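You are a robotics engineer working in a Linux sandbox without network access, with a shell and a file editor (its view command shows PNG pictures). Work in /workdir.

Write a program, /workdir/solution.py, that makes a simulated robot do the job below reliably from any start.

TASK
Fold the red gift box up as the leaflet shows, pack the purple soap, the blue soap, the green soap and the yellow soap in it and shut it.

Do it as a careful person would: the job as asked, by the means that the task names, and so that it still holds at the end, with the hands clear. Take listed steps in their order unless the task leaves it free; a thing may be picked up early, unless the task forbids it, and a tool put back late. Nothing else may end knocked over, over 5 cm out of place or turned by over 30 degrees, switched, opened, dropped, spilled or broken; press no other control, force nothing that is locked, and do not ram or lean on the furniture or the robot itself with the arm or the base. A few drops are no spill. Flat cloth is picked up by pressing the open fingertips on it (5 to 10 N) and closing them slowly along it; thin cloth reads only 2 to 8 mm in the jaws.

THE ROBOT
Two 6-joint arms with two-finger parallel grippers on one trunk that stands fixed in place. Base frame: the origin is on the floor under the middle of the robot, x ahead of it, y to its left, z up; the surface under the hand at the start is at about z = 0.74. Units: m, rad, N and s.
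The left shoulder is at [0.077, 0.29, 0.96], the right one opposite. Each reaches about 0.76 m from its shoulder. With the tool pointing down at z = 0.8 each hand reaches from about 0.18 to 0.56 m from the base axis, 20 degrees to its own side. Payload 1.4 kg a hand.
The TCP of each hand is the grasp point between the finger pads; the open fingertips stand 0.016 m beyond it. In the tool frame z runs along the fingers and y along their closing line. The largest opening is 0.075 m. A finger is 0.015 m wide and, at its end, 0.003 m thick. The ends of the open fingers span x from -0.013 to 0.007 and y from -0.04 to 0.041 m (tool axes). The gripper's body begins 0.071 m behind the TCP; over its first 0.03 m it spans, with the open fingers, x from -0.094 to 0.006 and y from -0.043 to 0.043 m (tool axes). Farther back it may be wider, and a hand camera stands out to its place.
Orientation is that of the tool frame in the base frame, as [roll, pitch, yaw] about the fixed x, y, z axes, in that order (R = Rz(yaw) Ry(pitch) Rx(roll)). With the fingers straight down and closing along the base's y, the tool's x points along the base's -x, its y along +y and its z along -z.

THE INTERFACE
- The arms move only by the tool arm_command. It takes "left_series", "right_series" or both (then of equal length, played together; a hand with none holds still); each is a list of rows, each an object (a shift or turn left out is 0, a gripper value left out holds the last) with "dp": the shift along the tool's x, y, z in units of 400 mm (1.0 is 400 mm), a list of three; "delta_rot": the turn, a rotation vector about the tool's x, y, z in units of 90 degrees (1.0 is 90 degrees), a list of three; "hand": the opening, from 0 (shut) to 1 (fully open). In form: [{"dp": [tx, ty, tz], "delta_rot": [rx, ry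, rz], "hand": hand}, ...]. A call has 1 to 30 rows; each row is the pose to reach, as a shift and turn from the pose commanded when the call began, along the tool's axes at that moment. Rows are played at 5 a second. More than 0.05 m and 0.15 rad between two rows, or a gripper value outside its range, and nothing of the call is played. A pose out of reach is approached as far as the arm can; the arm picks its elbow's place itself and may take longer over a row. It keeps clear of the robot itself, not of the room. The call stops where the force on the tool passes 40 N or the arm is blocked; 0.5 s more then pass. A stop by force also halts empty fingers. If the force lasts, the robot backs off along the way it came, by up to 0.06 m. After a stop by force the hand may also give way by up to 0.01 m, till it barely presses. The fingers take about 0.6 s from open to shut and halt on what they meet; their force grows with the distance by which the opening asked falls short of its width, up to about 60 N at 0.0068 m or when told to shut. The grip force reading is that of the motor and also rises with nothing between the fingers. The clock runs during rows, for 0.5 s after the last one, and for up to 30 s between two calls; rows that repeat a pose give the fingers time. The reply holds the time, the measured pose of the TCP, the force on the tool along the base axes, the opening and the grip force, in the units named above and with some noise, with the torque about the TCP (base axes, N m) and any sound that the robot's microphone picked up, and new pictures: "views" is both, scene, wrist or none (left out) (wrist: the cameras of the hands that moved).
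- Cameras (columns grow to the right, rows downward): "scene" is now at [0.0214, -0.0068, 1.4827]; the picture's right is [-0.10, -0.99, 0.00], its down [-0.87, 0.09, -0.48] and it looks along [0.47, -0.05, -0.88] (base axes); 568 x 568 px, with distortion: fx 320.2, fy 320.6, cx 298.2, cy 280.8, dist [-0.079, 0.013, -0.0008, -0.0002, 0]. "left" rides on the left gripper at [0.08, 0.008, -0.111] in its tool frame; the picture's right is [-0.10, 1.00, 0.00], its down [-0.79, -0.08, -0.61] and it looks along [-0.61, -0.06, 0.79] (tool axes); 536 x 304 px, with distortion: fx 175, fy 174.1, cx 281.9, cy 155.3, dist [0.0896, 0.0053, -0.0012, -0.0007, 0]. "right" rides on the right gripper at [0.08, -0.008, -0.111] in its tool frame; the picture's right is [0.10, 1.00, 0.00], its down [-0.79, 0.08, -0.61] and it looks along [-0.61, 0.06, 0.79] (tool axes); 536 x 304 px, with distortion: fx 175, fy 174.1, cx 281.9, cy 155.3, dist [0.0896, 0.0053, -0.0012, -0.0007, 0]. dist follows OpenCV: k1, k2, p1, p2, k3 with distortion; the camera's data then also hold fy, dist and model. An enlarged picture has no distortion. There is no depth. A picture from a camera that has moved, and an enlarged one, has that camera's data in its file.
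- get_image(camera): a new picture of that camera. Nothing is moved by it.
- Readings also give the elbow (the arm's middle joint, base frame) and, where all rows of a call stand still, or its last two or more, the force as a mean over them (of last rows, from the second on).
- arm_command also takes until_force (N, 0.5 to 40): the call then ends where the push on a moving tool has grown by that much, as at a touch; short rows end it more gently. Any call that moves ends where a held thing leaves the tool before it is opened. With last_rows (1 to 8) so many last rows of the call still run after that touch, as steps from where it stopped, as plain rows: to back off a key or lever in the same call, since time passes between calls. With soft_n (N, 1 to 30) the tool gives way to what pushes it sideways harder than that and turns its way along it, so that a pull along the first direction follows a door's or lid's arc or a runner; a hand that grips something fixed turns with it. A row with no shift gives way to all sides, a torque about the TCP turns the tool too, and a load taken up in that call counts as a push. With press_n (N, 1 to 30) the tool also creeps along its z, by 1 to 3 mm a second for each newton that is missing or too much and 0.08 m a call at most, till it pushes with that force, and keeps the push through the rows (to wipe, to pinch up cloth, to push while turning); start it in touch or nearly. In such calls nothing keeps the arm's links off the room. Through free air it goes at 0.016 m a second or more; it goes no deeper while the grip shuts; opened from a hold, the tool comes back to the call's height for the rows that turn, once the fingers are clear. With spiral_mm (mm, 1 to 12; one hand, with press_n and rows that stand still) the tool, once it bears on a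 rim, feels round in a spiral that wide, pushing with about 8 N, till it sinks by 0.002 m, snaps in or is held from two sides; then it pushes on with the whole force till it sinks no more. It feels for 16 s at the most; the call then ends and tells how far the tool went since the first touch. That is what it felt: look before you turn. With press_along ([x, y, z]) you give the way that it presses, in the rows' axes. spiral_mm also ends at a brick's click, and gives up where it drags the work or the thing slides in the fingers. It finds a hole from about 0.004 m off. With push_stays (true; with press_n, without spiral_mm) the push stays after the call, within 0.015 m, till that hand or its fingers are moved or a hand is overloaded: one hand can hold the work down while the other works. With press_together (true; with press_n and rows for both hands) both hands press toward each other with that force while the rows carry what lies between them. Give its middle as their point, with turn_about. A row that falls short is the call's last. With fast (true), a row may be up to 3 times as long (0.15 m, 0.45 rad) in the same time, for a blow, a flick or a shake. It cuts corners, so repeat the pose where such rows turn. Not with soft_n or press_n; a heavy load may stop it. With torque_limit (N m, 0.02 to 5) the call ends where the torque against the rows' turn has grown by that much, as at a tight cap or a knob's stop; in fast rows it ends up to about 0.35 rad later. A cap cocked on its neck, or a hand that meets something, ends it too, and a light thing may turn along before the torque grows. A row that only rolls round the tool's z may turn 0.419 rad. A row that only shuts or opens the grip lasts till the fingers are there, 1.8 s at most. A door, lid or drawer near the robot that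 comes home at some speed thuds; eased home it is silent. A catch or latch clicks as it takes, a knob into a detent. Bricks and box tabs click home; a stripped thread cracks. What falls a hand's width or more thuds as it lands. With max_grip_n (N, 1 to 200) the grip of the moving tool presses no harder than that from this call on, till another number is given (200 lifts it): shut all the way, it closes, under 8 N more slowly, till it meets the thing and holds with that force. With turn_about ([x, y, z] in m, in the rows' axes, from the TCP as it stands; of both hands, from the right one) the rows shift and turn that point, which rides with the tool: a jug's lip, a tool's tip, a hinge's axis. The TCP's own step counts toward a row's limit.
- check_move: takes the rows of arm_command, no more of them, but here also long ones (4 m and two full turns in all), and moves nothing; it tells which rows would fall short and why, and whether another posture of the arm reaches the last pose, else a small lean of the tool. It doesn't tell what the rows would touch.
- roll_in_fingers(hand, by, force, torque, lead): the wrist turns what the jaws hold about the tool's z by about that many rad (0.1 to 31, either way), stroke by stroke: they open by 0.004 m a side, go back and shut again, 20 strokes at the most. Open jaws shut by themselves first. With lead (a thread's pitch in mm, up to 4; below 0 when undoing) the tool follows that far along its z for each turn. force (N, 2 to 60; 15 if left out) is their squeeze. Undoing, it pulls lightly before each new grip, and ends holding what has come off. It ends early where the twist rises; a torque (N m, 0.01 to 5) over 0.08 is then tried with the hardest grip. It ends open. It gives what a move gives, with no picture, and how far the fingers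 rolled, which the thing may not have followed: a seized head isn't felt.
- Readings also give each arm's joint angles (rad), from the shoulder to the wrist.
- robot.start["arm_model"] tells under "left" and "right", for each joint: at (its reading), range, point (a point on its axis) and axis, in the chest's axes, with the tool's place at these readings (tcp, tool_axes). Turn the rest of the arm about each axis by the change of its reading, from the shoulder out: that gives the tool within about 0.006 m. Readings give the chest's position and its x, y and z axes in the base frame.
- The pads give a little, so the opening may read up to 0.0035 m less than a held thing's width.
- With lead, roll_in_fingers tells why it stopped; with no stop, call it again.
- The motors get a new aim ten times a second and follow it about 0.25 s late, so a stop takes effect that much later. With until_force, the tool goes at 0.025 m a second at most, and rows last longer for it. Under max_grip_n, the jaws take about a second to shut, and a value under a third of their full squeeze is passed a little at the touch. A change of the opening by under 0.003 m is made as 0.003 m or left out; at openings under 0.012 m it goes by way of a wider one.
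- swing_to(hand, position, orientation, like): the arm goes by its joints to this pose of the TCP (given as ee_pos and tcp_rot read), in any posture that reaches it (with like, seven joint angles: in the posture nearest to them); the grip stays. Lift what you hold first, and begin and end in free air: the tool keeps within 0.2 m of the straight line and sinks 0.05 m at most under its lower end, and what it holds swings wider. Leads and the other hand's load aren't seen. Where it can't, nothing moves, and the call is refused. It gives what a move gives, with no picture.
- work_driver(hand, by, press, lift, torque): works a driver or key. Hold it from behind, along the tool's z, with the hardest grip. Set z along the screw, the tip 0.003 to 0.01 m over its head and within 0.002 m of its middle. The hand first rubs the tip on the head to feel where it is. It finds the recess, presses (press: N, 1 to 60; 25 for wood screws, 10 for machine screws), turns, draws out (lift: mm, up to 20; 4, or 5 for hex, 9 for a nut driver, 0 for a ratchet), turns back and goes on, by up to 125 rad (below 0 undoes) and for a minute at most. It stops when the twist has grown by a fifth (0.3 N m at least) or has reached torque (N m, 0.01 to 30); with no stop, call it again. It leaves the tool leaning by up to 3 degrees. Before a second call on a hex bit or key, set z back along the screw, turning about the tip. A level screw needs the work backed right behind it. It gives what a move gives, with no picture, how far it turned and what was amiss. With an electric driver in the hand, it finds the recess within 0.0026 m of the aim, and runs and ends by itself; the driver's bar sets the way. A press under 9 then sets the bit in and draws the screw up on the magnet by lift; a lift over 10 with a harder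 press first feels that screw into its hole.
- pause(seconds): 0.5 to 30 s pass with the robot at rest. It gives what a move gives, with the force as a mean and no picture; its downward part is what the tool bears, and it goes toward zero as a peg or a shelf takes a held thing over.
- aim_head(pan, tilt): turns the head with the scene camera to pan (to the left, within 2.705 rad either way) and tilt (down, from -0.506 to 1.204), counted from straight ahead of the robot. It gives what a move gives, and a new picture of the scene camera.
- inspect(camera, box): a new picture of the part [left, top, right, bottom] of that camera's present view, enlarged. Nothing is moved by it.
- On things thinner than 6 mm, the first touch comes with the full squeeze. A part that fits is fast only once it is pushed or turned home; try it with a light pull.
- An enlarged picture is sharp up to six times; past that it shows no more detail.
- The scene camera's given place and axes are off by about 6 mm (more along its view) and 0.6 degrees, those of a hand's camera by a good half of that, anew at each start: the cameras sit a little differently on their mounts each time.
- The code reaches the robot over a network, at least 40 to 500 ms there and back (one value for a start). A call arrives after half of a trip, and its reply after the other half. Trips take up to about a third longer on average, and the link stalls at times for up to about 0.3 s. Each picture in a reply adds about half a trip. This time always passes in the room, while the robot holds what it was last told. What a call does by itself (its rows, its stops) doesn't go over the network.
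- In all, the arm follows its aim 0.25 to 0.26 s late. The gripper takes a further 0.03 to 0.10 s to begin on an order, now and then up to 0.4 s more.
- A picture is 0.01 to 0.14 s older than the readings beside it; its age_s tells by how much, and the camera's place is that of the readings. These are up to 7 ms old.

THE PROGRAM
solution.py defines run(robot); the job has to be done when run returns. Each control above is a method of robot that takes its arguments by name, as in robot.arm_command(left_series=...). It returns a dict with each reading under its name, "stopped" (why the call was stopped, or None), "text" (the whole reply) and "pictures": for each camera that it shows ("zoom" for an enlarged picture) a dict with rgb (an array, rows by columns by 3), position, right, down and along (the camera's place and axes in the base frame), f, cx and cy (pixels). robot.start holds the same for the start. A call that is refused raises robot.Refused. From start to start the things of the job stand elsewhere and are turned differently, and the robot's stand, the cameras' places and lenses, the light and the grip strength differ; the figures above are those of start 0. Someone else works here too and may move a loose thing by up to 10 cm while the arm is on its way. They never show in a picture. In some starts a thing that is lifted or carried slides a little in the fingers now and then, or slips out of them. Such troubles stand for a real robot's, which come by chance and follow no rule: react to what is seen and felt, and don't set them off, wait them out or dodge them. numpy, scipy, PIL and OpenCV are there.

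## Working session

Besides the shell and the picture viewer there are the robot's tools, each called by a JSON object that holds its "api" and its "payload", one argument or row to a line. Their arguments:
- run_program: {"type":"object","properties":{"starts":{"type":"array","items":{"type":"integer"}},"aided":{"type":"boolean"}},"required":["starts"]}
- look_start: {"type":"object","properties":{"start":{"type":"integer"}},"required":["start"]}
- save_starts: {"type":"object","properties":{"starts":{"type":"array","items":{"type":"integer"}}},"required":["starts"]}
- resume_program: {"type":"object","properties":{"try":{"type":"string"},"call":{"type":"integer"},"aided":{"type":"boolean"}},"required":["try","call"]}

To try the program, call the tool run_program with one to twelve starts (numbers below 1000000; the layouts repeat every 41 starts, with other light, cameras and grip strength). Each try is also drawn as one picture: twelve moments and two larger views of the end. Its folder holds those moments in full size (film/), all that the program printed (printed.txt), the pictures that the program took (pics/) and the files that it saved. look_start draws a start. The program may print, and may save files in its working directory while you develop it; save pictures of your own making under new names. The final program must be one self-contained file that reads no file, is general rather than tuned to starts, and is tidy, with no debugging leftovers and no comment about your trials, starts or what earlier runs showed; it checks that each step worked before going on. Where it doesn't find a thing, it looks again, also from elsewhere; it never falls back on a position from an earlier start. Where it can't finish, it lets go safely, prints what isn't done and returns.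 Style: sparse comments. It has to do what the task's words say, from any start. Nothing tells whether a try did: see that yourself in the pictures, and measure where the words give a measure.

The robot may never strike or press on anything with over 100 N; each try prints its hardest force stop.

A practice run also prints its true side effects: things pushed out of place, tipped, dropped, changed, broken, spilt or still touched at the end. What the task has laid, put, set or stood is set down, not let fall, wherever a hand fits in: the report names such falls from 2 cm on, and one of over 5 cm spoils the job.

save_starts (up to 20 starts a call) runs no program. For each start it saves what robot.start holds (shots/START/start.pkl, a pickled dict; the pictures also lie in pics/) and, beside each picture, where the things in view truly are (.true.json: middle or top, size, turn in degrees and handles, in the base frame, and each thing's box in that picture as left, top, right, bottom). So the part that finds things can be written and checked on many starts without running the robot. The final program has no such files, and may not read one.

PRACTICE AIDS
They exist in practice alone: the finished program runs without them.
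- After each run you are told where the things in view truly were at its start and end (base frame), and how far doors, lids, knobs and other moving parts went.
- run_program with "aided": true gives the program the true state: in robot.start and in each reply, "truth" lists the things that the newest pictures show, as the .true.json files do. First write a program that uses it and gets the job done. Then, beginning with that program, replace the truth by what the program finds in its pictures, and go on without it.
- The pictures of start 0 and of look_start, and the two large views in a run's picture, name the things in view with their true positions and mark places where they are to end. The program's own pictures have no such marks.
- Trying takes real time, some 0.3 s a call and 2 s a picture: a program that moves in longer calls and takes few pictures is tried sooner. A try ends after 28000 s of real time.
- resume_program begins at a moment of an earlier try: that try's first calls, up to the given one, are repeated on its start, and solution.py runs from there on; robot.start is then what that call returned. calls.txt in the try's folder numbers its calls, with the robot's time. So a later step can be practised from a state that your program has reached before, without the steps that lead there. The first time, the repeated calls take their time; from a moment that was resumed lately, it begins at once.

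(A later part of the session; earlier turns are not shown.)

View /workdir/runs/058_start26/film.png

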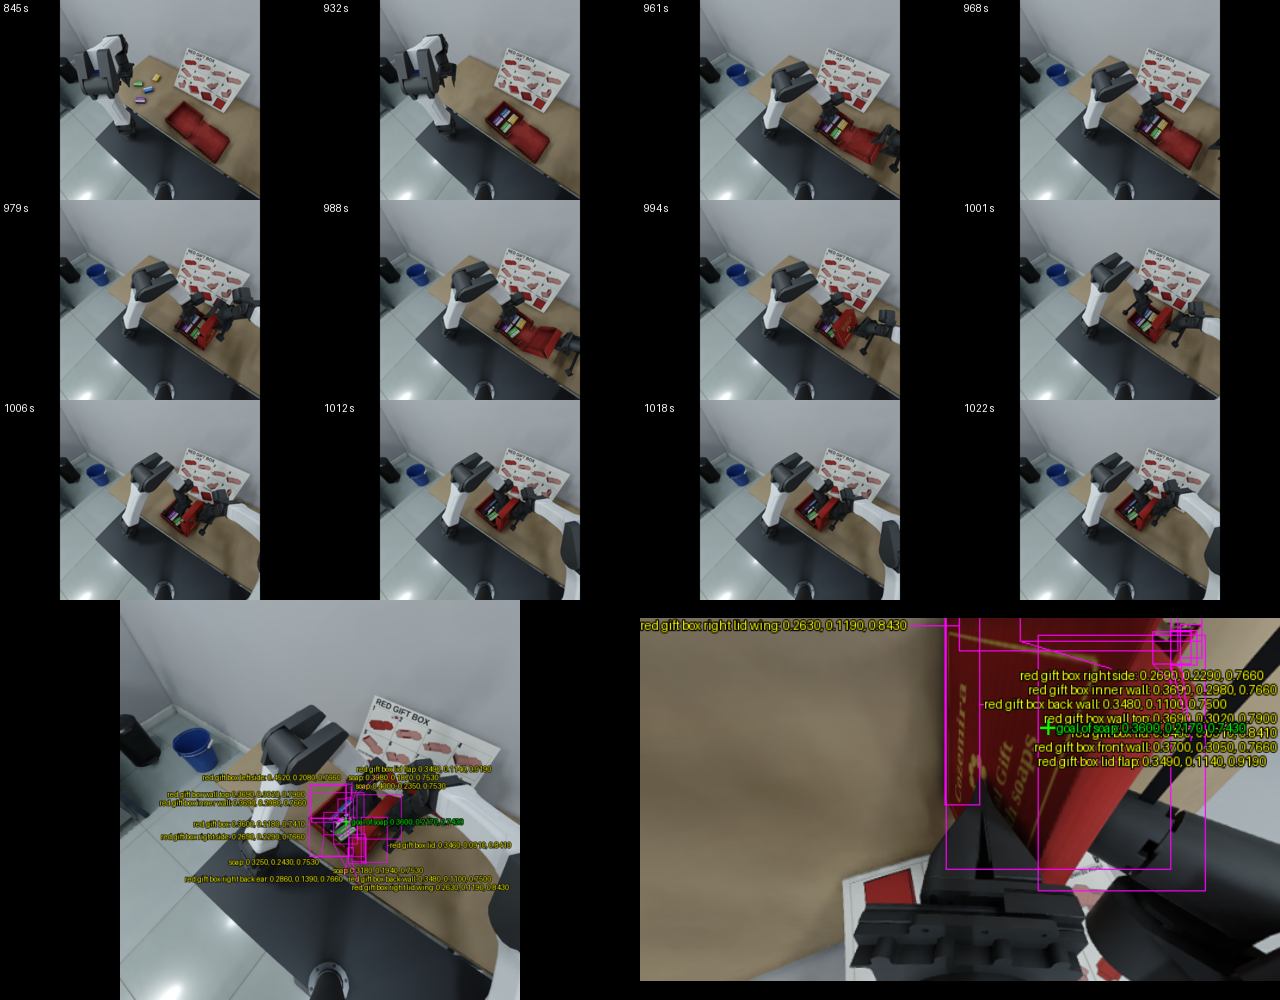

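```bash
cd /workdir && cat dev/x0.py dev/x1.py && sed -n 1,560p dev/x2.py
```

```text
import pickle,base64,json
np.set_printoptions(precision=3,suppress=True,linewidth=200)
NAMES={'right side':'side+','left side':'side-','right front ear':'front ear+','left front ear':'front ear-','right back ear':'back ear+','left back ear':'back ear-','front wall':'front','wall top':'rim','inner wall':'inner','back wall':'back','lid':'lid','right lid wing':'wing+','left lid wing':'wing-','lid flap':'flap'}
class Dev(Rig):
    strict=True
    def __init__(s,robot):
        if STATE:
            for h in SIDE: robot.start.setdefault('pictures',{}).setdefault(h,dict(position=[0,0,0],right=[1,0,0],down=[0,1,0],along=[0,0,1]))
        super().__init__(robot); Dev.last=s; s.n=0; s.log=[]; s.truth={}; s.base=None
        if STATE:
            d=pickle.loads(base64.b64decode(STATE)); s.n=d['n']; s.asked=d['asked']; s.opening=d['opening']; s.extra=d['extra']
            for h in SIDE: s.arm[h].__dict__.update(d['arm'][h])
            s.room.__dict__.update(d['room']); s.box=Box(*d['box']); s.base=d['base']
        else: s.extra={}
    def state(s): return pickle.dumps(dict(n=s.n,asked=s.asked,opening=s.opening,extra=s.extra,arm={h:s.arm[h].__dict__ for h in SIDE},room=s.room.__dict__,box=(s.box.T,s.box.angles),base=s.base))
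    def mark(s,name):
        open(f'{name}.pkl','wb').write(s.state()); print('MARK',name,s.n); s.save()
    def save(s): pickle.dump(s.log,open('log.pkl','wb'))
    def call(s,name,**k):
        r=super().call(name,**k); s.n+=1
        more=[l for l in r['text'].split('\n') if not l.startswith(('left_','right_','chest','head pan','clock')) and 'joints allow' not in l and not l.startswith('stops so far')]
        if more and name=='arm_command': print('  !',s.n,' | '.join(more)[:200])
        s.log.append({'n':s.n,'name':name,**{a:b for a,b in r.items() if a not in('pictures','truth')}})
        return r
    def play(s,paths,**k):
        ok=super().play(paths,**k); s.log[-1]['asked']=dict(s.asked); s.log[-1]['state']=s.state(); s.log[-1]['where']={h:s.where(h) for h in SIDE}
        if not ok and s.strict: raise Failed('cut')
        return ok
    def see(s,quiet=False,cam='scene',pose_too=True):
        r=s.call('get_image',camera=cam); T={t['name'][13:] or 'box':t for t in r['truth'] if t['name'].startswith('red')}
        s.pic=r['pictures'][cam]; s.truth=T
        for k,v in T.items():
            if k in NAMES: s.box.angles[NAMES[k]]=v['now']
        if 'box' in T and T['box']['tilt']<1 and pose_too:
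            c=T['box']['centre']; B=lying(c[0],c[1],T['box']['yaw']*DEG); d=gap(s.box.T,B)
            if np.abs(d[:2]).max()>0.0012 or abs(d[5])>0.8*DEG or abs(d[2])>0.001 or np.abs(d[3:5]).max()>0.01: s.box.T=B
        s.log[-1]['state']=s.state()
        if not quiet: print('   ',s.n,{NAMES[k]:v['now'] for k,v in T.items() if k in NAMES and abs(v['now'])>0.7},[T['box'][k] for k in('centre','yaw','tilt')] if 'box' in T else '')
        return T
    def sh(s,h,tag=''):
        B=s.box.T; W=inv(B)@s.where(h); e=gap(s.aim(h),s.where(h)); R=B[:3,:3].T
        print(s.n,tag,h[0],(W[:3,3]*1000+[0,0,1.5]).round(1),'e',(R@e[:3]*1000).round(0),(R@e[3:]/DEG).round(0),'F',(R@s.reply[h+'_force']).round(0),'o',round(s.width(h)*1000,1))
    def zoom(s,cam,p,half):
        c=s.call('get_image',camera=cam)['pictures'][cam]; v=View(c,camera_pose(c),np.ones(3)); u=v.project(p); W,H=v.size; hh=half*H/W
        x=np.clip(u[0],half,W-half); y=np.clip(u[1],hh,H-hh)
        return s.call('inspect',camera=cam,box=[int(x-half),int(y-hh),int(x+half),int(y+hh)])['pictures']['zoom']
    def park(s,h):
        P=np.array([[x,SIDE[h]*y,z] for x in(0.15,0.2,0.25,0.3) for y in(0.3,0.38,0.46) for z in(0.95,1.0,1.05)])
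        T=pose(P,frame(-UP,-unit((P-[0.06,0.3*SIDE[h],0])*[1,1,0]))); m=np.minimum(s.merit(h,T,JAWS),25)+30*np.abs(P[:,1]); s.travel(h,T[np.argmax(m)])
    def calibrate(s,h,n):
        arm=s.arm[h]; N=1500; rng=s.rng
        p=np.array([s.box.point(*x) for x in rng.uniform([-100,-170,50],[130,200,150],(N,3))]); a=rng.uniform(0,6.3,N); t=rng.uniform(0,0.9,N); y=rng.uniform(0,6.3,N)
        T=pose(p,frame(np.c_[np.sin(t)*np.cos(a),np.sin(t)*np.sin(a),-np.cos(t)],np.c_[np.cos(y),np.sin(y),0*y])); T=T[s.merit(h,T,JAWS)>18]
        pic=s.look(h); v=View(pic,None); rim=placed(stacked(s.box),RIM_PANEL,RIM_POINTS); keep=[]
        for X in T:
            u=v.project(rim,X@arm.mount); keep.append((v.inside(u)&~((u[:,1]>130)&(abs(u[:,0]-280)<140))).mean())
        T=T[np.array(keep)>0.4]; Q=arm.solve(T)[0]; ch=[int(np.argmin(np.abs(Q-s.posture(h)).max(1)))]
        while len(ch)<n: ch.append(int(np.argmax(np.min([np.linalg.norm((Q-Q[i])*[2,2,1,1,1,0.6],axis=1) for i in ch],0))))
        while ch:
            i=min(ch,key=lambda i:np.abs(Q[i]-s.posture(h)).max()); ch.remove(i); s.travel(h,T[i],JAWS); s.learn(h)
        print(h,(arm.errors[:6]/DEG).round(1),(arm.errors[6:9]*1000).round(1),(arm.errors[12:]*1000).round(1))
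    def learn(s,h,keep=True):
        arm=s.arm[h]; pic=s.look(h); rd=arm.read(s.reply); v=View(pic,arm.camera(rd),s.extra['white'][h])
        C,doubt,m,n=fit_camera(v,s.box,s.balls(),1.0 if len(arm.views)<2 else 0.4); d=gap(v.T@inv(arm.mount),C@inv(arm.mount))
        print('  ',h[0],m,n,(s.box.T[:3,:3].T@d[:3]*1000).round(1),(s.box.T[:3,:3].T@d[3:]/DEG).round(1))
        if keep and m>0.7*n and m>50: arm.learn(rd,C)
        return d
    def begin(s,n=7):
        st=s.robot.start; c=st['pictures']['scene']; v=View(c,camera_pose(c)); s.box=Box(np.eye(4)); s.extra['white']={h:View(st['pictures'][h],None).white for h in SIDE}; s.extra['white']['scene']=v.white
        b=[t for t in st['truth'] if t['name']=='red gift box'][0]; s.box.T=lying(*b['centre'][:2],b['yaw']*DEG)
        v.T=fit_camera(v,s.box,s.balls(),0.4)[0]; s.room.edge=find_edge(v,s.balls())
        s.room.leaflet=[(s.room.edge@pose([0.343,0,0],turn([0,34*DEG,0]))@pose([0.1,0,0.165]),np.array([0.1,0.6,0.165]))]
        for i,t in enumerate(t for t in st['truth'] if t['name']=='soap'): s.room.soaps[i]=pose(t['centre'],turn([0,0,t['yaw']*DEG]))
        for h in SIDE: s.park(h)
        for h in SIDE: s.calibrate(h,n); s.park(h)
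def tool(p,z,x): return pose(p,frame(np.asarray(z,float),np.asarray(x,float)))

def guarded(f):
    def g(robot):
        try: f(robot)
        except Failed as e: print('FAILED',e)
        finally:
            if Dev.last: Dev.last.save()
    return g
Dev.last=None
def straddle(B,name,inset,lean,w,k,along=0,up=0):
    F=B.but({name:0}).frames()[name]; o,u=F[:3,0],F[:3,2]; f=lean*DEG
    z=-(u*np.cos(f)+o*np.sin(f)); c=o*np.cos(f)-u*np.sin(f)
    p=apply(F,[-inset*MM,along*MM,(1.5+up+3*max(0,-np.sin(f)))*MM])
    return tool(p+c*w*MM/2,z,k*F[:3,1]),p
def push(b,h,T,p,F,M=(0,0,0)):
    return b.loaded(h,T,F,np.cross(p-T[:3,3],F)+M)
def tipvec(th,L,inset): th=th*DEG; return np.array([inset+L*np.cos(th)+1.5*np.sin(th),L*np.sin(th)-1.5*np.cos(th)-1.5])
def stroke(b,h,k,name,d,inset=12,L=48.2,grip=17,P=30,along=0,a0=None,watch=False,fresh=False):
    B=b.box; a0=B.angles[name] if a0 is None else a0; ax=B.frames()[name][:3,1]; v0=tipvec(a0,L,inset); w=v0[0]
    l0=2
    T,p=straddle(B,name,inset,l0,w+8,k,along); over=shifted(T,(v0[1]*MM+0.015)*UP)
    if fresh: b.travel(h,over,(w+8)*MM)
    else: b.play({h:[(over,(w+8)*MM)]})
    mid=p+0.5*(T[:3,3]-p); T1,p=straddle(B,name,inset,l0,w,k,along)
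    b.play({h:[shifted(T,0.008*UP),shifted(T,0.003*UP),shifted(T,0.003*UP)]+[push(b,h,T,mid,-f*UP) for f in(8,18,P)]})
    b.play({h:[(push(b,h,T1,mid,-P*UP),max(0,w-(14 if a0<3 else 30))*MM)]*10},max_grip_n=grip); b.sh(h,'shut %.0f %.0f'%(w,b.reply[h+'_grip_force']))
    w=b.width(h)*1000; n=int(d/6)+1; path=[]
    for l in np.linspace(l0,l0-d,n+1)[1:]:
        T,p=straddle(B,name,inset,l,w,k,along); path.append(push(b,h,T,p,-P*UP,-ax*min(0.35,0.025*(l0-l))))
    b.play({h:path}); b.sh(h,'turned %.0f'%b.reply[h+'_grip_force'])
    if watch: b.see(pose_too=False)
    l=min(l0,l+15); T,p=straddle(B,name,inset,l,b.width(h)*1000,k,along); b.move(h,push(b,h,T,p,-P*UP),step=0.02); b.sh(h,'back')
    if watch: b.see(pose_too=False)
    T2,p=straddle(B,name,inset,l0,75,k,along,up=2)
    b.play({h:[(shifted(T,0.002*UP),b.width(h)+0.008)]*3+[(shifted(T,0.012*UP),JAWS),shifted(T2,0.03*UP)]},max_grip_n=200); b.sh(h,'up'); b.see()
def squeeze(b,h,k,name,goal,L=48.2,P=12,along=0,grip=40):
    B=b.box; a0=B.angles[name]; ax=B.frames()[name][:3,1]; inset=7; v0=tipvec(a0,L,inset); w=v0[0]
    T,p=straddle(B,name,inset,0,w+12,k,along,up=1); over=shifted(T,(v0[1]*MM+0.012)*UP); b.play({h:[(over,(w+12)*MM)]})
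    path=[shifted(T,0.008*UP),T,push(b,h,T,p,-P*UP)]
    for x in np.linspace(w,3,8):
        T,p=straddle(B,name,3,0,x,k,along,up=1); path.append((push(b,h,T,p,-P*UP),max(0,x-6)*MM))
    b.play({h:path+path[-1:]*3},max_grip_n=200); b.sh(h,'squeezed %.0f'%b.reply[h+'_grip_force']); b.see(pose_too=False)
    for l in(-8,-16,-22):
        T,p=straddle(B,name,1.5,l,3,k,along,up=1); b.play({h:[push(b,h,T,p,-P*UP,-ax*0.35)]}); b.sh(h,l); b.see(pose_too=False)
    T2,p=straddle(B,name,1.5,0,3,k,along,up=4)
    b.play({h:[(T,0.02),T2,T2,shifted(T2,0.03*UP),shifted(T2,0.06*UP)]}); b.see()
def pick(b,name,along=0,leans=(2,-15,-30)):
    opts=[(round(min(b.merit(h,np.array([straddle(b.box,name,12,l,66,k,along,2)[0] for l in leans]),0.066,touching=True)),1),h,k) for h in SIDE for k in(1,-1)]
    print(name,opts); return max(opts)[1:]
def pinch(B,name,a,r,k,along=0):
    F=B.but({name:a}).frames()[name]; return tool(apply(F,[r*MM,along*MM,0]),-F[:3,0],k*F[:3,1])
def scoop(b,h,k,name,a,r=18,L=48.2,along=0):
    B=b.box; a0=B.angles[name]; F=B.frames()[name]; ax=F[:3,1]
    T=pinch(B,name,a,r,k,along); z=T[:3,2]; c=np.cross(ax,z); c*=-np.sign(c[2])
    edge=apply(F,[L*MM,along*MM,-1.5*MM]); top=apply(F,[r*MM,along*MM,1.5*MM])
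    depth=(top-edge)@z; outer=edge+c*5*MM+z*depth
    floor=B.but({name:0}).frames()[name][2,3]-1.5*MM+4*MM
    if outer[2]<floor: outer=outer-z*(floor-outer[2])/-z[2]
    w=(outer-top)@c+8*MM; T0=pose(outer-c*w/2,T[:3,:3]); print('scoop w',w,'depth',(outer-edge)@z,b.merit(h,T0[None],w,touching=True))
    b.travel(h,backed(T0,depth+0.012),w); b.move(h,T0,step=0.01,rest=1); b.sh(h,'in')
    path=between(T0,T,0.003); n=len(path)
    b.play({h:[(b.loaded(h,X,-4*UP,-ax*0.6*(i+1)/n),max(0,w-(w+0.01)*(i+1)/n)) for i,X in enumerate(path)]},max_grip_n=200); b.move(h,b.aim(h),0,rest=2); b.sh(h,'scooped %.0f'%b.reply[h+'_grip_force']); b.see(pose_too=False)
def leaning(rng,N,most):
    a=rng.uniform(0,6.3,N); t=most*DEG*np.sqrt(rng.uniform(0,1,N)); y=rng.uniform(0,6.3,N)
    return frame(np.c_[np.sin(t)*np.cos(a),np.sin(t)*np.sin(a),-np.cos(t)],np.c_[np.cos(y),np.sin(y),0*y])
def find_pin(b,h,path,boxes,lo=(-60,-60),hi=(60,60),N=4000,most=50):
    o=OTHER[h]; B=b.box; rng=b.rng
    P=apply(B.T,MM*np.c_[rng.uniform(lo,hi,(N,2)),np.full(N,1.5)]); R=leaning(rng,N,most)
    T=pose(P+UP*(0.007*np.abs(R[:,2,0])+0.003*np.abs(R[:,2,1]))[:,None],R)
    m=b.merit(h,T,0,other=None,touching=True); T,m=T[m>3],m[m>3]
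    for X,w in path[::max(1,len(path)//6)]+path[-1:]:
        m=np.minimum(m,apart(spheres(h,b.arm[h].solve(T)[0],0),RADII,spheres(o,b.arm[o].solve(X)[0],w),RADII)/MM-8); T,m=T[m>0],m[m>0]
    for X in boxes: m=np.minimum(m,b.merit(h,T,0,box=X,other=None,touching=True))
    if not len(m): return None,-9
    i=np.argmax(np.minimum(m,20)-8*T[:,2,2]); return T[i],m[i]
def pin(b,h,T,P=22):
    b.travel(h,shifted(T,0.03*UP),0); b.play({h:[shifted(T,0.01*UP),shifted(T,0.003*UP)]+[b.loaded(h,T,-f*UP) for f in(5,12,P)]}); b.sh(h,'pin')
def unpin(b,h,T): b.play({h:[b.loaded(h,T,-8*UP),T,shifted(T,0.03*UP),shifted(T,0.07*UP)]})
def fork(B,name,lean,d,w,k,L,along=0,root=None):
    F=B.frames()[name]; ax=F[:3,1]; o=np.cross(ax,UP); f=lean*DEG
    z=-(UP*np.cos(f)+o*np.sin(f)); c=o*np.cos(f)-UP*np.sin(f)
    edge=apply(F,[L*MM,along*MM,-1.5*MM]); on_edge=F[:3,0]@c>0
    tip=edge+d*MM*(z if on_edge else -F[:3,0])
    return tool(tip-c*w*MM/2,z,k*ax),(edge if on_edge else tip)
def sweep_path(B,name,angles,leans,d,ws,k,L,along=0):
    return [(fork(B.but({name:a}),name,l,d,w,k,L,along),w*MM,B.but({name:a})) for a,l,w in zip(angles,leans,ws)]
def moment(b,h,F): return (np.array(b.reply[h+'_wrist_torque'])+np.cross(np.array(b.reply[h+'_ee_pos'])-F[:3,3],b.reply[h+'_force']))@F[:3,1]
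def sweep_side(b,name,goal=170,M=0.25):
    B=b.box; a0=B.angles[name]; A=np.arange(a0,goal+1,(goal-a0)/16); d=min(12,48*np.sin(a0*DEG)-3); best=[]
    for h in SIDE:
        for k in(1,-1):
            for l0,l1 in((20,0),(10,0),(20,20),(10,-15),(3,-15)):
              for along in(-30,0,30):
                S=sweep_path(B,name,A,np.interp(A,[60,goal],[l0,l1]),d,np.interp(A,[a0,80],[60,30]),k,48.2,along)
                m=min(b.merit(h,s[0][0][None],s[1],box=s[2],other=None,touching=True,without=[name])[0] for s in S[::4]); best.append((min(m,15)+l0/5,h,k,l0,l1,along,S))
    best.sort(key=lambda x:-x[0])
    for m,h,k,l0,l1,along,S in best[:12]:
        Tp,mp=find_pin(b,OTHER[h],[(s[0][0],s[1]) for s in S],[s[2] for s in S[::4]]); print(m,h,k,l0,l1,along,mp)
        if mp>5: break
    o=OTHER[h]; b.park(h); pin(b,o,Tp); T0=S[0][0][0]; out=np.cross(B.frames()[name][:3,1],UP)
    b.travel(h,shifted(T0,0.035*UP+0.008*out),S[0][1]); b.move(h,shifted(T0,0.006*out),step=0.01,rest=1); b.sh(h,'in')
    rows=[]
    for (T,p),w,X in S:
        F=X.frames()[name]; a=X.angles[name]; r=np.linalg.norm(np.cross(p-F[:3,3],F[:3,1])); Fp=M/r*min(1,(a-a0)/20)
        f=Fp*F[:3,2]-np.interp(a,[30,70],[6,1])*F[:3,0]
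        rows.append(((push(b,h,T,p,f),w),b.loaded(o,Tp,-22*UP-f*[0.7,0.7,0])))
    for i in range(0,len(rows),3):
        b.play({h:[r[0] for r in rows[i:i+3]],o:[r[1] for r in rows[i:i+3]]}); j=min(i+2,len(rows)-1); b.sh(h,'%.0f M %.2f'%(A[j],moment(b,h,B.frames()[name]))); b.see(pose_too=False)
    b.play({h:[(s[0][0],s[1]) for s in S[::-1] if s[2].angles[name]>70][::2],o:[b.loaded(o,Tp,-22*UP)]*20}); b.move(h,shifted(b.aim(h),0.04*UP)); b.see(pose_too=False)
    b.park(h); unpin(b,o,Tp); b.park(o); b.see()
def drag(b,h,D):
    B=b.box; R=leaning(b.rng,300,10); T=pose(B.point(0,0,3),R); m=np.minimum(b.merit(h,shifted(T,0.003*UP),0,touching=True),b.merit(h,shifted(T,D+0.003*UP),0,touching=True)); T=T[np.argmax(m)]
    pin(b,h,T,10); b.play({h:[b.loaded(h,X,-10*UP+4*unit(D)) for X in between(T,shifted(T,D),0.015)]}); unpin(b,h,shifted(T,D)); b.see()
_D=np.arange(0,67,1.5); _TH=np.interp(_D,[0,15,30,48,66],[3,6,12,20,27]); _XN=-7-np.interp(_D,[0,15,30,66],[0,14,29,62]); _XP=7+np.interp(_D,[0,66],[0,2])
FP=MM*np.concatenate([np.c_[x,y,-_D] for x,y in((_XP,0*_D),(_XP,_TH),(_XN,0*_D),(_XN,_TH*0.8))])
def fingers(w,which=0):
    P=FP+[0,w/2,0]; return np.r_[P,P*[1,-1,1]] if which==0 else P*[1,which,1]
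def touch(F,name,T,w,which=0):
    P=apply(inv(F)@T,fingers(w,which)); mid,half=EXTENT[name]; ok=(np.abs(P[:,:2]-mid[:2,3])<half[:2]).all(1)
    i=np.flatnonzero(ok)[np.argmax(P[ok,2])]; d=P[i,2]+HALF_CARD
    return shifted(T,-d*F[:3,2]),apply(F,P[i]-d*UP)
def score(b,h,S,without,every=3):
    S=S[::every]+S[-1:]
< truncated lines 200-571 >
...':0}),l0,l1,k); n=len(S)-9
    soaps=b.room.soaps; b.room.soaps={}; Tp,mp=find_pin(b,o,[(s[0],s[1]) for s in S[:n]],[s[2] for s in S[:n:2]],(20,-35),(45,-15)); Tp=shifted(Tp,0.021*UP); print('pin',mp,Tp[:3,2])
    b.park(h); pin(b,o,Tp,12); pinch_lift(b,h,k,Tp); S=lid_steps(b.box,l0,l1,k); n=len(S)-9
    T0=shifted(S[0][0],0.006*B.T[:3,1]); b.travel(h,backed(T0,0.07),S[0][1]); b.move(h,T0,step=0.02)
    drive(b,h,S[:n],Tp,P=12,chunk=3); b.mark('held')
    b.play({o:[b.loaded(o,Tp,-4*UP),Tp,shifted(Tp,0.03*UP),shifted(Tp,0.05*UP-0.03*B.T[:3,1]),shifted(Tp,0.05*UP-0.07*B.T[:3,1]),shifted(Tp,0.05*UP-0.11*B.T[:3,1]),shifted(Tp,0.05*UP-0.15*B.T[:3,1])]}); b.see(pose_too=False)
    for T,w,X,p,f in S[n:]: b.play({h:[push(b,h,T,p,f)]}); b.see(pose_too=False)
    b.play({h:[push(b,h,T,p,-8*UP)]*3}); b.sh(h,'pressed'); b.see(pose_too=False); b.mark('down')
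    for z in(2,8,20,50): b.play({h:[shifted(T,z*MM*UP)]*2}); b.see(pose_too=False)
def show(s,quiet=False,**k):
    T=Dev.see0(s,True,**k)
    if not quiet: print('      ',s.n,' '.join('%s %.0f'%(n.replace('front ear','fe').replace('back ear','be'),s.box.angles[n]) for n in CREASES if abs(s.box.angles[n])>0.7 and not(s.box.angles['rim']>80 and n[:4] in('fron','rim','inne','side'))),[T['box'][k] for k in('centre','yaw','tilt')] if 'box' in T else '',s.reply.get('sounds',''))
    return T
Dev.see=show
def soaps_now(b):
    r=b.call('get_image',camera='scene'); b.room.soaps={i:pose(t['centre'],turn([0,0,t['yaw']*DEG])) for i,t in enumerate(t for t in r['truth'] if t['name']=='soap')}
    return [i for i,T in b.room.soaps.items() if np.abs(apply(inv(b.box.T),T[:3,3])[:2]).max()>0.09]
def pack(b,i,x,y):
    S=b.room.soaps[i]; B=b.box; goal=pose(B.point(x,y,3+10.5),B.T[:3,:3]); C=[]
    for h in SIDE:
        for flip in(0,np.pi):
            for f2 in(0,np.pi):
                for tilt in np.arange(-50,51,10):
                    G=pose(R=turn([0,0,flip]))@pose([0,0,-0.006+0.007*abs(np.sin(tilt*DEG))],turn([0,tilt*DEG,0])@np.diag([-1.,1,-1])); A=S@G; Z=goal@pose(R=turn([0,0,f2]))@G
                    m=min(b.merit(h,A[None],0.066,without=[i],touching=True)[0],b.merit(h,Z[None],0.054,without=[i],touching=True)[0]); C.append((min(m,8)-abs(tilt)/20,h,tilt,A,Z))
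    m,h,tilt,A,Z=max(C,key=lambda c:c[0]); print('soap',i,round(m,1),h,tilt)
    del b.room.soaps[i]; b.travel(h,shifted(A,0.05*UP),0.068); b.move(h,A,step=0.015,rest=1); b.play({h:[(A,0.0)]*4}); print('grip',b.reply[h+'_grip_force'])
    for f in(lambda:b.move(h,shifted(A,0.06*UP)),lambda:b.travel(h,shifted(Z,0.06*UP)),lambda:b.move(h,shifted(Z,0.001*UP),step=0.02,rest=1)):
        f()
        if b.width(h)<0.04: print('LOST'); b.move(h,shifted(b.aim(h),0.05*UP)); b.park(h); return False
    b.play({h:[(Z,0.054)]*4+[shifted(Z,0.04*UP),shifted(Z,0.08*UP)]}); b.room.soaps[i]=goal; b.park(h); return True
def lid_steps(B,l0,l1,k,along=0,N=6):
    b0,d0=B.angles['back'],B.angles['lid']; first=b0+d0<4
    key=[(b0,d0)]*4+[(b0+a,max(d0,a*0.6)) for a in(1,3,6,10,14)]
    if first: key+=[(20,14),(26,16),(32,17),(38,18)]
    if not first: key+=[(22,max(d0,11)),(32,max(d0,12)),(44,max(d0,13)),(56,14),(68,15),(78,17),(85,22),(88,32),(90,42),(90,52),(90,61),(90,69),(90,76),(90,82),(90,87),(90,90)]
    S=[]; D=min(20,max(0,163*np.sin((b0+d0)*DEG)+48*np.sin(b0*DEG)-2))
    for n,an in enumerate(key):
        a=sum(an); X=B.but(zip(('back','lid'),an)); F=X.frames()['lid']; R=upright(B,'back',np.interp(a,[30,110],[l0,l1]),0,k); w=0.066
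        c=R[:,1]*np.sign(R[:,1]@np.cross(F[:3,1],UP)); edge=apply(F,[0.1645,along*MM,-1.5*MM]); d=np.interp(a,[70,120],[D,22])*MM
        on=F[:3,0]@c>0; tip=edge+d*(R[:,2] if on else -F[:3,0]); p=edge if on else tip
        T=pose(tip-c*w/2,R); f=0.25/0.18*min(1,(a-b0-d0)/14)*F[:3,2]-np.interp(a,[30,70],[N,N*first])*F[:3,0]
        if n<4: f=-UP*[5,5,5,2][n]*first-F[:3,0]*[0,0.5,1.1,1.1][n]*N
        if n==0: T=shifted(T,0.005*F[:3,0])
        S.append((T,w,X,p,f))
    return S
def see_back(b):
    b.see(quiet=True,pose_too=False); L=b.truth.get('lid')
    if L:
        z=L['centre'][2]-0.7415; l=b.box.angles['lid']*DEG; y=apply(inv(b.box.T),L['centre'])[1]-0.0865
        b.box.angles['back']=(np.arctan2(z,y)-np.arctan2(0.0816*np.sin(l),0.048+0.0816*np.cos(l)))/DEG
    print('    ',b.n,[round(float(b.box.angles[k])) for k in('back','lid','flap','wing+','wing-')],[b.truth['box'][k] for k in('centre','yaw','tilt')] if 'box' in b.truth else '')
def shut(b):
    B=b.box; h='right'; o='left'; k=-1; l0,l1=20,20
    S=lid_steps(B.but({'back':0,'lid':10}),l0,l1,k); n=len(S)-8
    soaps=b.room.soaps; b.room.soaps={}; Tp,mp=find_pin(b,o,[(s[0],s[1]) for s in S[:n]],[s[2] for s in S[:n:2]],(20,-35),(45,-15)); Tp=shifted(Tp,0.021*UP); print('pin',mp,Tp[:3,2])
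    b.park(h); pin(b,o,Tp,12)
    for i in range(3):
        S=lid_steps(b.box,l0,l1,k,N=6 if i==0 else 3); T0=shifted(S[0][0],0.003*B.T[:3,1])
        if i==0: b.travel(h,shifted(T0,0.06*UP+0.005*B.T[:3,1]),S[0][1])
        b.play({h:[shifted(T0,0.03*UP+0.008*B.T[:3,1]),shifted(T0,0.012*UP),shifted(T0,0.004*UP),T0]})
        if len(S)>16: break
        drive(b,h,S[1:9],Tp,P=12,chunk=30,watch=False); see_back(b); drive(b,h,S[9:11],Tp,P=12,watch=False); see_back(b); drive(b,h,S[11:],Tp,P=12,watch=False); see_back(b); b.play({h:[shifted(S[-1][0],0.02*B.T[:3,1]),shifted(S[-2][0],0.03*B.T[:3,1])]}); see_back(b)
        if i==0 and b.box.angles['lid']+b.box.angles['back']<4: raise Failed('flat')
    for j in range(1,n,3): drive(b,h,S[j:min(n,j+3)],Tp,P=12,watch=False); see_back(b)
    b.play({o:[b.loaded(o,Tp,-4*UP),Tp,shifted(Tp,0.03*UP),shifted(Tp,0.05*UP-0.03*B.T[:3,1]),shifted(Tp,0.05*UP-0.07*B.T[:3,1]),shifted(Tp,0.05*UP-0.11*B.T[:3,1]),shifted(Tp,0.05*UP-0.15*B.T[:3,1])]}); see_back(b)
    for T,w,X,p,f in S[n:]: b.play({h:[push(b,h,T,p,f)]}); see_back(b)
    b.play({h:[push(b,h,T,p,-8*UP)]*3}); b.sh(h,'pressed'); see_back(b); b.mark('down')
    for z in(2,8,20,50): b.play({h:[shifted(T,z*MM*UP)]*2}); see_back(b)
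def wing_steps(B,name,k,lean0,lean1,top=88,y=195):
    S=[]; s=np.sign(FLAT[name][1,1]); ax=B.T[:3,0]
    for a in np.r_[0,4,np.arange(10,top+1,(top-10)/9)]:
        X=B.but({'back':a,'lid':min(8,a/2)}); F=X.but({name:90}).frames()[name]; p=apply(X.frames()[name],[0.016,s*(y-216)*MM,0])
        l=max(lean0-a-min(8,a/2),lean1)*DEG; R=frame(-UP*np.cos(l)-B.T[:3,1]*np.sin(l),k*B.T[:3,1]); n=X.frames()['back'][:3,2]
        S.append((pose(p,R),0,X,p,n*0.3/0.11*min(1,a/14)+X.frames()['lid'][:3,0]*3*min(1,a/14)))
    return S
def over_steps(B,l0,l1,k,along=0):
    b0,d0=B.angles['back'],B.angles['lid']
    key=[(b0,d0),(b0+8,d0+5),(b0+15,d0+12),(66,26),(70,36),(73,46),(76,56),(79,64),(82,71),(85,77),(88,82),(90,86),(90,90)]; S=[]
    for n,an in enumerate(key):
        a=sum(an); X=B.but(zip(('back','lid'),an)); F=X.frames()['lid']; R=upright(B,'back',np.interp(a,[30,110],[l0,l1]),0,k); w=0.066
        c=R[:,1]*np.sign(R[:,1]@np.cross(F[:3,1],UP)); edge=apply(F,[0.1645,along*MM,-1.5*MM]); d=35*MM
        on=F[:3,0]@c>0; tip=edge+d*(R[:,2] if on else -F[:3,0]); p=edge if on else tip
        S.append((pose(tip-c*w/2,R),w,X,p,0.25/0.16*min(1,n/2)*F[:3,2]))
    return S
def shut(b):
    B=b.box; h='right'; o='left'; k=-1; l0,l1=20,20; W=['lid','flap','wing+','wing-','back']
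    C=[(min(score(b,h,wing_steps(B,nm,kk,a,c),[nm]),10)-c/20+a/20,nm,kk,a,c) for nm in('wing+','wing-') for kk in(1,-1) for a in(15,30) for c in(-20,-35)]; print(sorted(C)[-2:]); m,nm,kk,a,c=max(C); V=wing_steps(B,nm,kk,a,c)
    S=over_steps(B.but({'back':42,'lid':3}),l0,l1,k); n=len(S)-7
    soaps=b.room.soaps; b.room.soaps={}; Tp,mp=find_pin(b,o,[(s[0],s[1]) for s in S[:n]+V[-4:]*2],[s[2] for s in S[:n:2]],(20,-35),(45,-15)); Tp=shifted(Tp,0.021*UP); print('pin',mp,Tp[:3,2])
    b.park(h); pin(b,o,Tp,14); T0=V[0][0]; b.travel(h,backed(T0,0.045),0.025); b.move(h,T0,step=0.015,rest=1); b.play({h:[(T0,0)]*8},max_grip_n=15); b.sh(h,'pinched')
    for j in range(1,len(V),3): drive(b,h,V[j:j+3],Tp,P=14,watch=False); see_back(b)
    back=[s[0] for s in V[::-1] if s[2].angles['back']>40]; b.play({h:back+[(back[-1],0.025)]*3+[backed(back[-1],0.04)]},max_grip_n=200); see_back(b); b.park(h); see_back(b); b.mark('raised')
    S=over_steps(b.box,l0,l1,k); T0=shifted(S[0][0],0.008*B.T[:3,1]); b.travel(h,backed(T0,0.08),S[0][1]); b.move(h,T0,step=0.02)
    for j in range(0,n,2): drive(b,h,S[j:min(n,j+2)],Tp,P=12,watch=False); see_back(b)
    b.play({o:[b.loaded(o,Tp,-4*UP),Tp,shifted(Tp,0.03*UP),shifted(Tp,0.05*UP-0.03*B.T[:3,1]),shifted(Tp,0.05*UP-0.07*B.T[:3,1]),shifted(Tp,0.05*UP-0.11*B.T[:3,1]),shifted(Tp,0.05*UP-0.15*B.T[:3,1])]}); see_back(b)
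    for T,w,X,p,f in S[n:]: b.play({h:[push(b,h,T,p,f)]}); see_back(b)
    b.play({h:[push(b,h,T,p,-8*UP)]*3}); b.sh(h,'pressed'); see_back(b); b.mark('down')
    for z in(2,20,60): b.play({h:[shifted(T,z*MM*UP)]*2}); see_back(b)
def lid_fork(B,an,lean,k,d,w,along=0):
    X=B.but(zip(('back','lid'),an)); F=X.frames()['lid']; R=upright(B,'back',lean,0,k)
    c=R[:,1]*np.sign(R[:,1]@np.cross(F[:3,1],UP)); edge=apply(F,[0.1645,along*MM,-1.5*MM])
    on=F[:3,0]@c>0; tip=edge+d*MM*(R[:,2] if on else -F[:3,0])
    return pose(tip-c*w/2,R),w,X,(edge if on else tip),F
def pass1(B,k,N=5):
    S=[]
    for n,an in enumerate([(0,0)]*4+[(2,2),(5,5),(9,9),(13,14),(15,21),(16,29),(16,37),(17,45),(17,52)]):
        T,w,X,p,F=lid_fork(B,an,20,k,0,0.066); f=0.25/0.18*min(1,sum(an)/14)*F[:3,2]-N*F[:3,0]
        if n<4: f=-UP*[5,5,5,2][n]-F[:3,0]*[0,0.5,1.1,1.1][n]*N
        S.append((shifted(T,0.005*F[:3,0]*(n==0)),w,X,p,f))
    return S
def pass2(B,k,lean=48):
    d0=B.angles['lid']; S=[]
    for n,(a,c,l,d) in enumerate([(0,d0,lean,15),(3,d0+3,lean,35),(8,max(d0+7,24),lean,55),(14,30,lean,68),(24,30,lean-3,70),(36,30,lean-12,70),(48,30,lean-22,70),(60,30,15,70),(72,30,8,68),(82,31,3,60),(88,34,0,50),(86,44,0,42),(84,54,0,36),(83,63,0,32),(83,71,0,30),(85,77,0,30),(88,82,0,30),(90,86,0,30),(90,90,0,30)]):
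        T,w,X,p,F=lid_fork(B,(a,c),l,k,d,0.074); S.append((T,w,X,p,0.3/(0.2-d*MM)*min(1,n/3)*F[:3,2]-F[:3,0]*np.interp(n,[0,2,4,5],[0,2,2,0])))
    return S
def shut(b):
    B=b.box; h='right'; o='left'; k=-1; W=['lid','flap','wing+','wing-','back']
    for kk in(1,-1): print(kk,score(b,h,pass1(B,kk),W),[round(score(b,h,[s],W)) for s in pass2(B.but({'lid':19}),kk)])
    S=pass2(B.but({'lid':19}),k); n=11
    soaps=b.room.soaps; b.room.soaps={}; Tp,mp=find_pin(b,o,[(s[0],s[1]) for s in S[:n]],[s[2] for s in S[:n:2]],(20,-35),(45,-15),most=60); Tp=shifted(Tp,0.021*UP); print('pin',mp,Tp[:3,2])
    b.park(h); pin(b,o,Tp,14); S=pass1(B,k); T0=shifted(S[0][0],0.003*B.T[:3,1]); b.travel(h,shifted(T0,0.06*UP+0.005*B.T[:3,1]),S[0][1])
    b.play({h:[shifted(T0,0.03*UP+0.008*B.T[:3,1]),shifted(T0,0.012*UP),shifted(T0,0.004*UP),T0]})
    for j0,j1 in((1,9),(9,11),(11,13)): drive(b,h,S[j0:j1],Tp,P=14,chunk=30,watch=False); see_back(b)
    b.play({h:[s[0] for s in S[:-6:-1]]+[shifted(S[-5][0],0.04*B.T[:3,1]+0.03*UP),shifted(S[-5][0],0.06*B.T[:3,1]+0.06*UP)]}); see_back(b)
    S=pass2(b.box,k); T0=shifted(S[0][0],0.008*B.T[:3,1]); b.travel(h,backed(T0,0.06),S[0][1]); b.move(h,T0,step=0.02)
    for j in range(0,n,2): drive(b,h,S[j:min(n,j+2)],Tp,P=14,watch=False); see_back(b)
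    b.play({o:[b.loaded(o,Tp,-4*UP),Tp,shifted(Tp,0.03*UP),shifted(Tp,0.05*UP-0.03*B.T[:3,1]),shifted(Tp,0.05*UP-0.07*B.T[:3,1]),shifted(Tp,0.05*UP-0.11*B.T[:3,1]),shifted(Tp,0.05*UP-0.15*B.T[:3,1])]}); see_back(b)
    for T,w,X,p,f in S[n:]: b.play({h:[push(b,h,T,p,f)]}); see_back(b)
    b.play({h:[push(b,h,T,p,-8*UP)]*3}); b.sh(h,'pressed'); see_back(b); b.mark('down')
    for z in(2,20,60): b.play({h:[shifted(T,z*MM*UP)]*2}); see_back(b)
def pass2(B,k):
    d0=B.angles['lid']; S=[]
    for n,(a,c,l,d) in enumerate([(0,d0,35,12),(3,d0+3,35,22),(8,max(d0+7,24),35,30),(13,32,35,30),(16,42,32,30),(17,54,28,30),(18,66,25,30),(19,78,25,30),(20,90,25,30),(20,100,25,30)]):
        T,w,X,p,F=lid_fork(B,(a,c),l,k,d,0.074); S.append((T,w,X,p,2*min(1,n/3)*F[:3,2]-F[:3,0]*np.interp(n,[0,2,4,5],[0,2,2,0])))
    return S
def pass3(B,k):
    d0=B.angles['lid']; S=[]
    for n,(a,c,l,s) in enumerate([(3,d0,50,150),(10,d0+4,50,110),(14,55,50,70),(16,54,50,45),(28,54,48,40),(42,54,45,40),(55,54,42,40),(67,54,38,40),(78,54,34,40),(86,55,30,45),(89,58,28,65),(89,64,26,85),(89,70,24,105),(89,76,22,120),(90,82,20,130),(90,86,20,135),(90,90,20,135)]):
        X=B.but({'back':a,'lid':c}); F=X.frames()['lid']; R=upright(B,'back',l,0,k); p=apply(F,[s*MM,0,-1.5*MM-3*MM])
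        if n<3: p=apply(B.but({'back':16,'lid':54}).frames()['lid'],[0.045,0,-0.0045])-R[:,2]*(s-45)*MM
        S.append((pose(p,R),0,X,p,(n>3)*0.3/(s*MM+0.048*np.cos(c*DEG))*F[:3,2]))
    return S
def shut(b):
    h='right'; o='left'; k=-1; W=['lid','flap','wing+','wing-','back']; B=b.box
    T=pose(B.point(0,190,3),upright(B,'back',0,0,k)); D=np.array([0.01,-0.11,0]); pin(b,h,T,12); b.play({h:[b.loaded(h,X,-12*UP+6*unit(D)) for X in between(T,shifted(T,D),0.015)]}); unpin(b,h,shifted(T,D)); b.park(h)
    if not b.see(): b.box.T=shifted(b.box.T,D)
    B=b.box; S3=pass3(B.but({'lid':50}),k); n=8
    print(score(b,h,pass1(B,k),W),[round(score(b,h,[s],W)) for s in pass2(B.but({'lid':19}),k)+S3])
    S=pass2(B.but({'lid':19}),k)
    soaps=b.room.soaps; b.room.soaps={}; Tp,mp=find_pin(b,o,[(s[0],s[1]) for s in S+S3[:n]],[S[-1][2],S3[n-1][2]],(20,-40),(45,-15),most=60); Tp=shifted(Tp,0.021*UP); print('pin',mp,Tp[:3,2])
    pin(b,o,Tp,14); S=pass1(B,k); T0=shifted(S[0][0],0.003*B.T[:3,1]); b.travel(h,shifted(T0,0.06*UP+0.005*B.T[:3,1]),S[0][1])
    b.play({h:[shifted(T0,0.03*UP+0.008*B.T[:3,1]),shifted(T0,0.012*UP),shifted(T0,0.004*UP),T0]})
    for j0,j1 in((1,9),(9,11),(11,13)): drive(b,h,S[j0:j1],Tp,P=14,chunk=30,watch=False); see_back(b)
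    b.play({h:[s[0] for s in S[:-6:-1]]+[shifted(S[-5][0],0.04*B.T[:3,1]+0.03*UP),shifted(S[-5][0],0.06*B.T[:3,1]+0.06*UP)]}); see_back(b)
    S=pass2(b.box,k); T0=shifted(S[0][0],0.008*B.T[:3,1]); b.travel(h,backed(T0,0.06),S[0][1]); b.move(h,T0,step=0.02)
    for j in range(0,len(S),3): drive(b,h,S[j:j+3],Tp,P=14,watch=False); see_back(b)
    b.play({h:[s[0] for s in S[:3:-1]]+[shifted(S[4][0],0.03*B.T[:3,1]+0.03*UP),shifted(S[4][0],0.04*B.T[:3,1]+0.08*UP)]}); see_back(b); b.mark('upright')
    S=pass3(b.box,k); b.travel(h,shifted(S[0][0],0.03*B.T[:3,1]+0.0*UP),0)
    for j in range(0,n,2): drive(b,h,S[j:min(n,j+2)],Tp,P=14,watch=False); see_back(b)
    Tq=pose(B.point(20,-91,30),upright(B,'front',25,0,np.sign(Tp[:3,0]@B.frames()['front'][:3,1]))); print(b.merit(o,Tq[None],0,touching=True,other=None))
    b.play({o:[b.loaded(o,Tp,-4*UP),Tp,shifted(Tp,0.035*UP),shifted(Tp,0.045*UP-0.03*B.T[:3,1]),shifted(Tq,0.04*UP-0.02*B.T[:3,1]),shifted(Tq,-0.015*B.T[:3,1]),b.loaded(o,Tq,3*B.T[:3,1])]}); see_back(b)
    for T,w,X,p,f in S[n:]: b.play({h:[push(b,h,T,p,f)]}); see_back(b)
    b.play({h:[push(b,h,T,p,-8*UP-2*B.T[:3,1])]*3}); b.sh(h,'pressed'); see_back(b); b.mark('down')
    for z in(2,20,60): b.play({h:[shifted(T,z*MM*UP)]*2}); see_back(b)
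```

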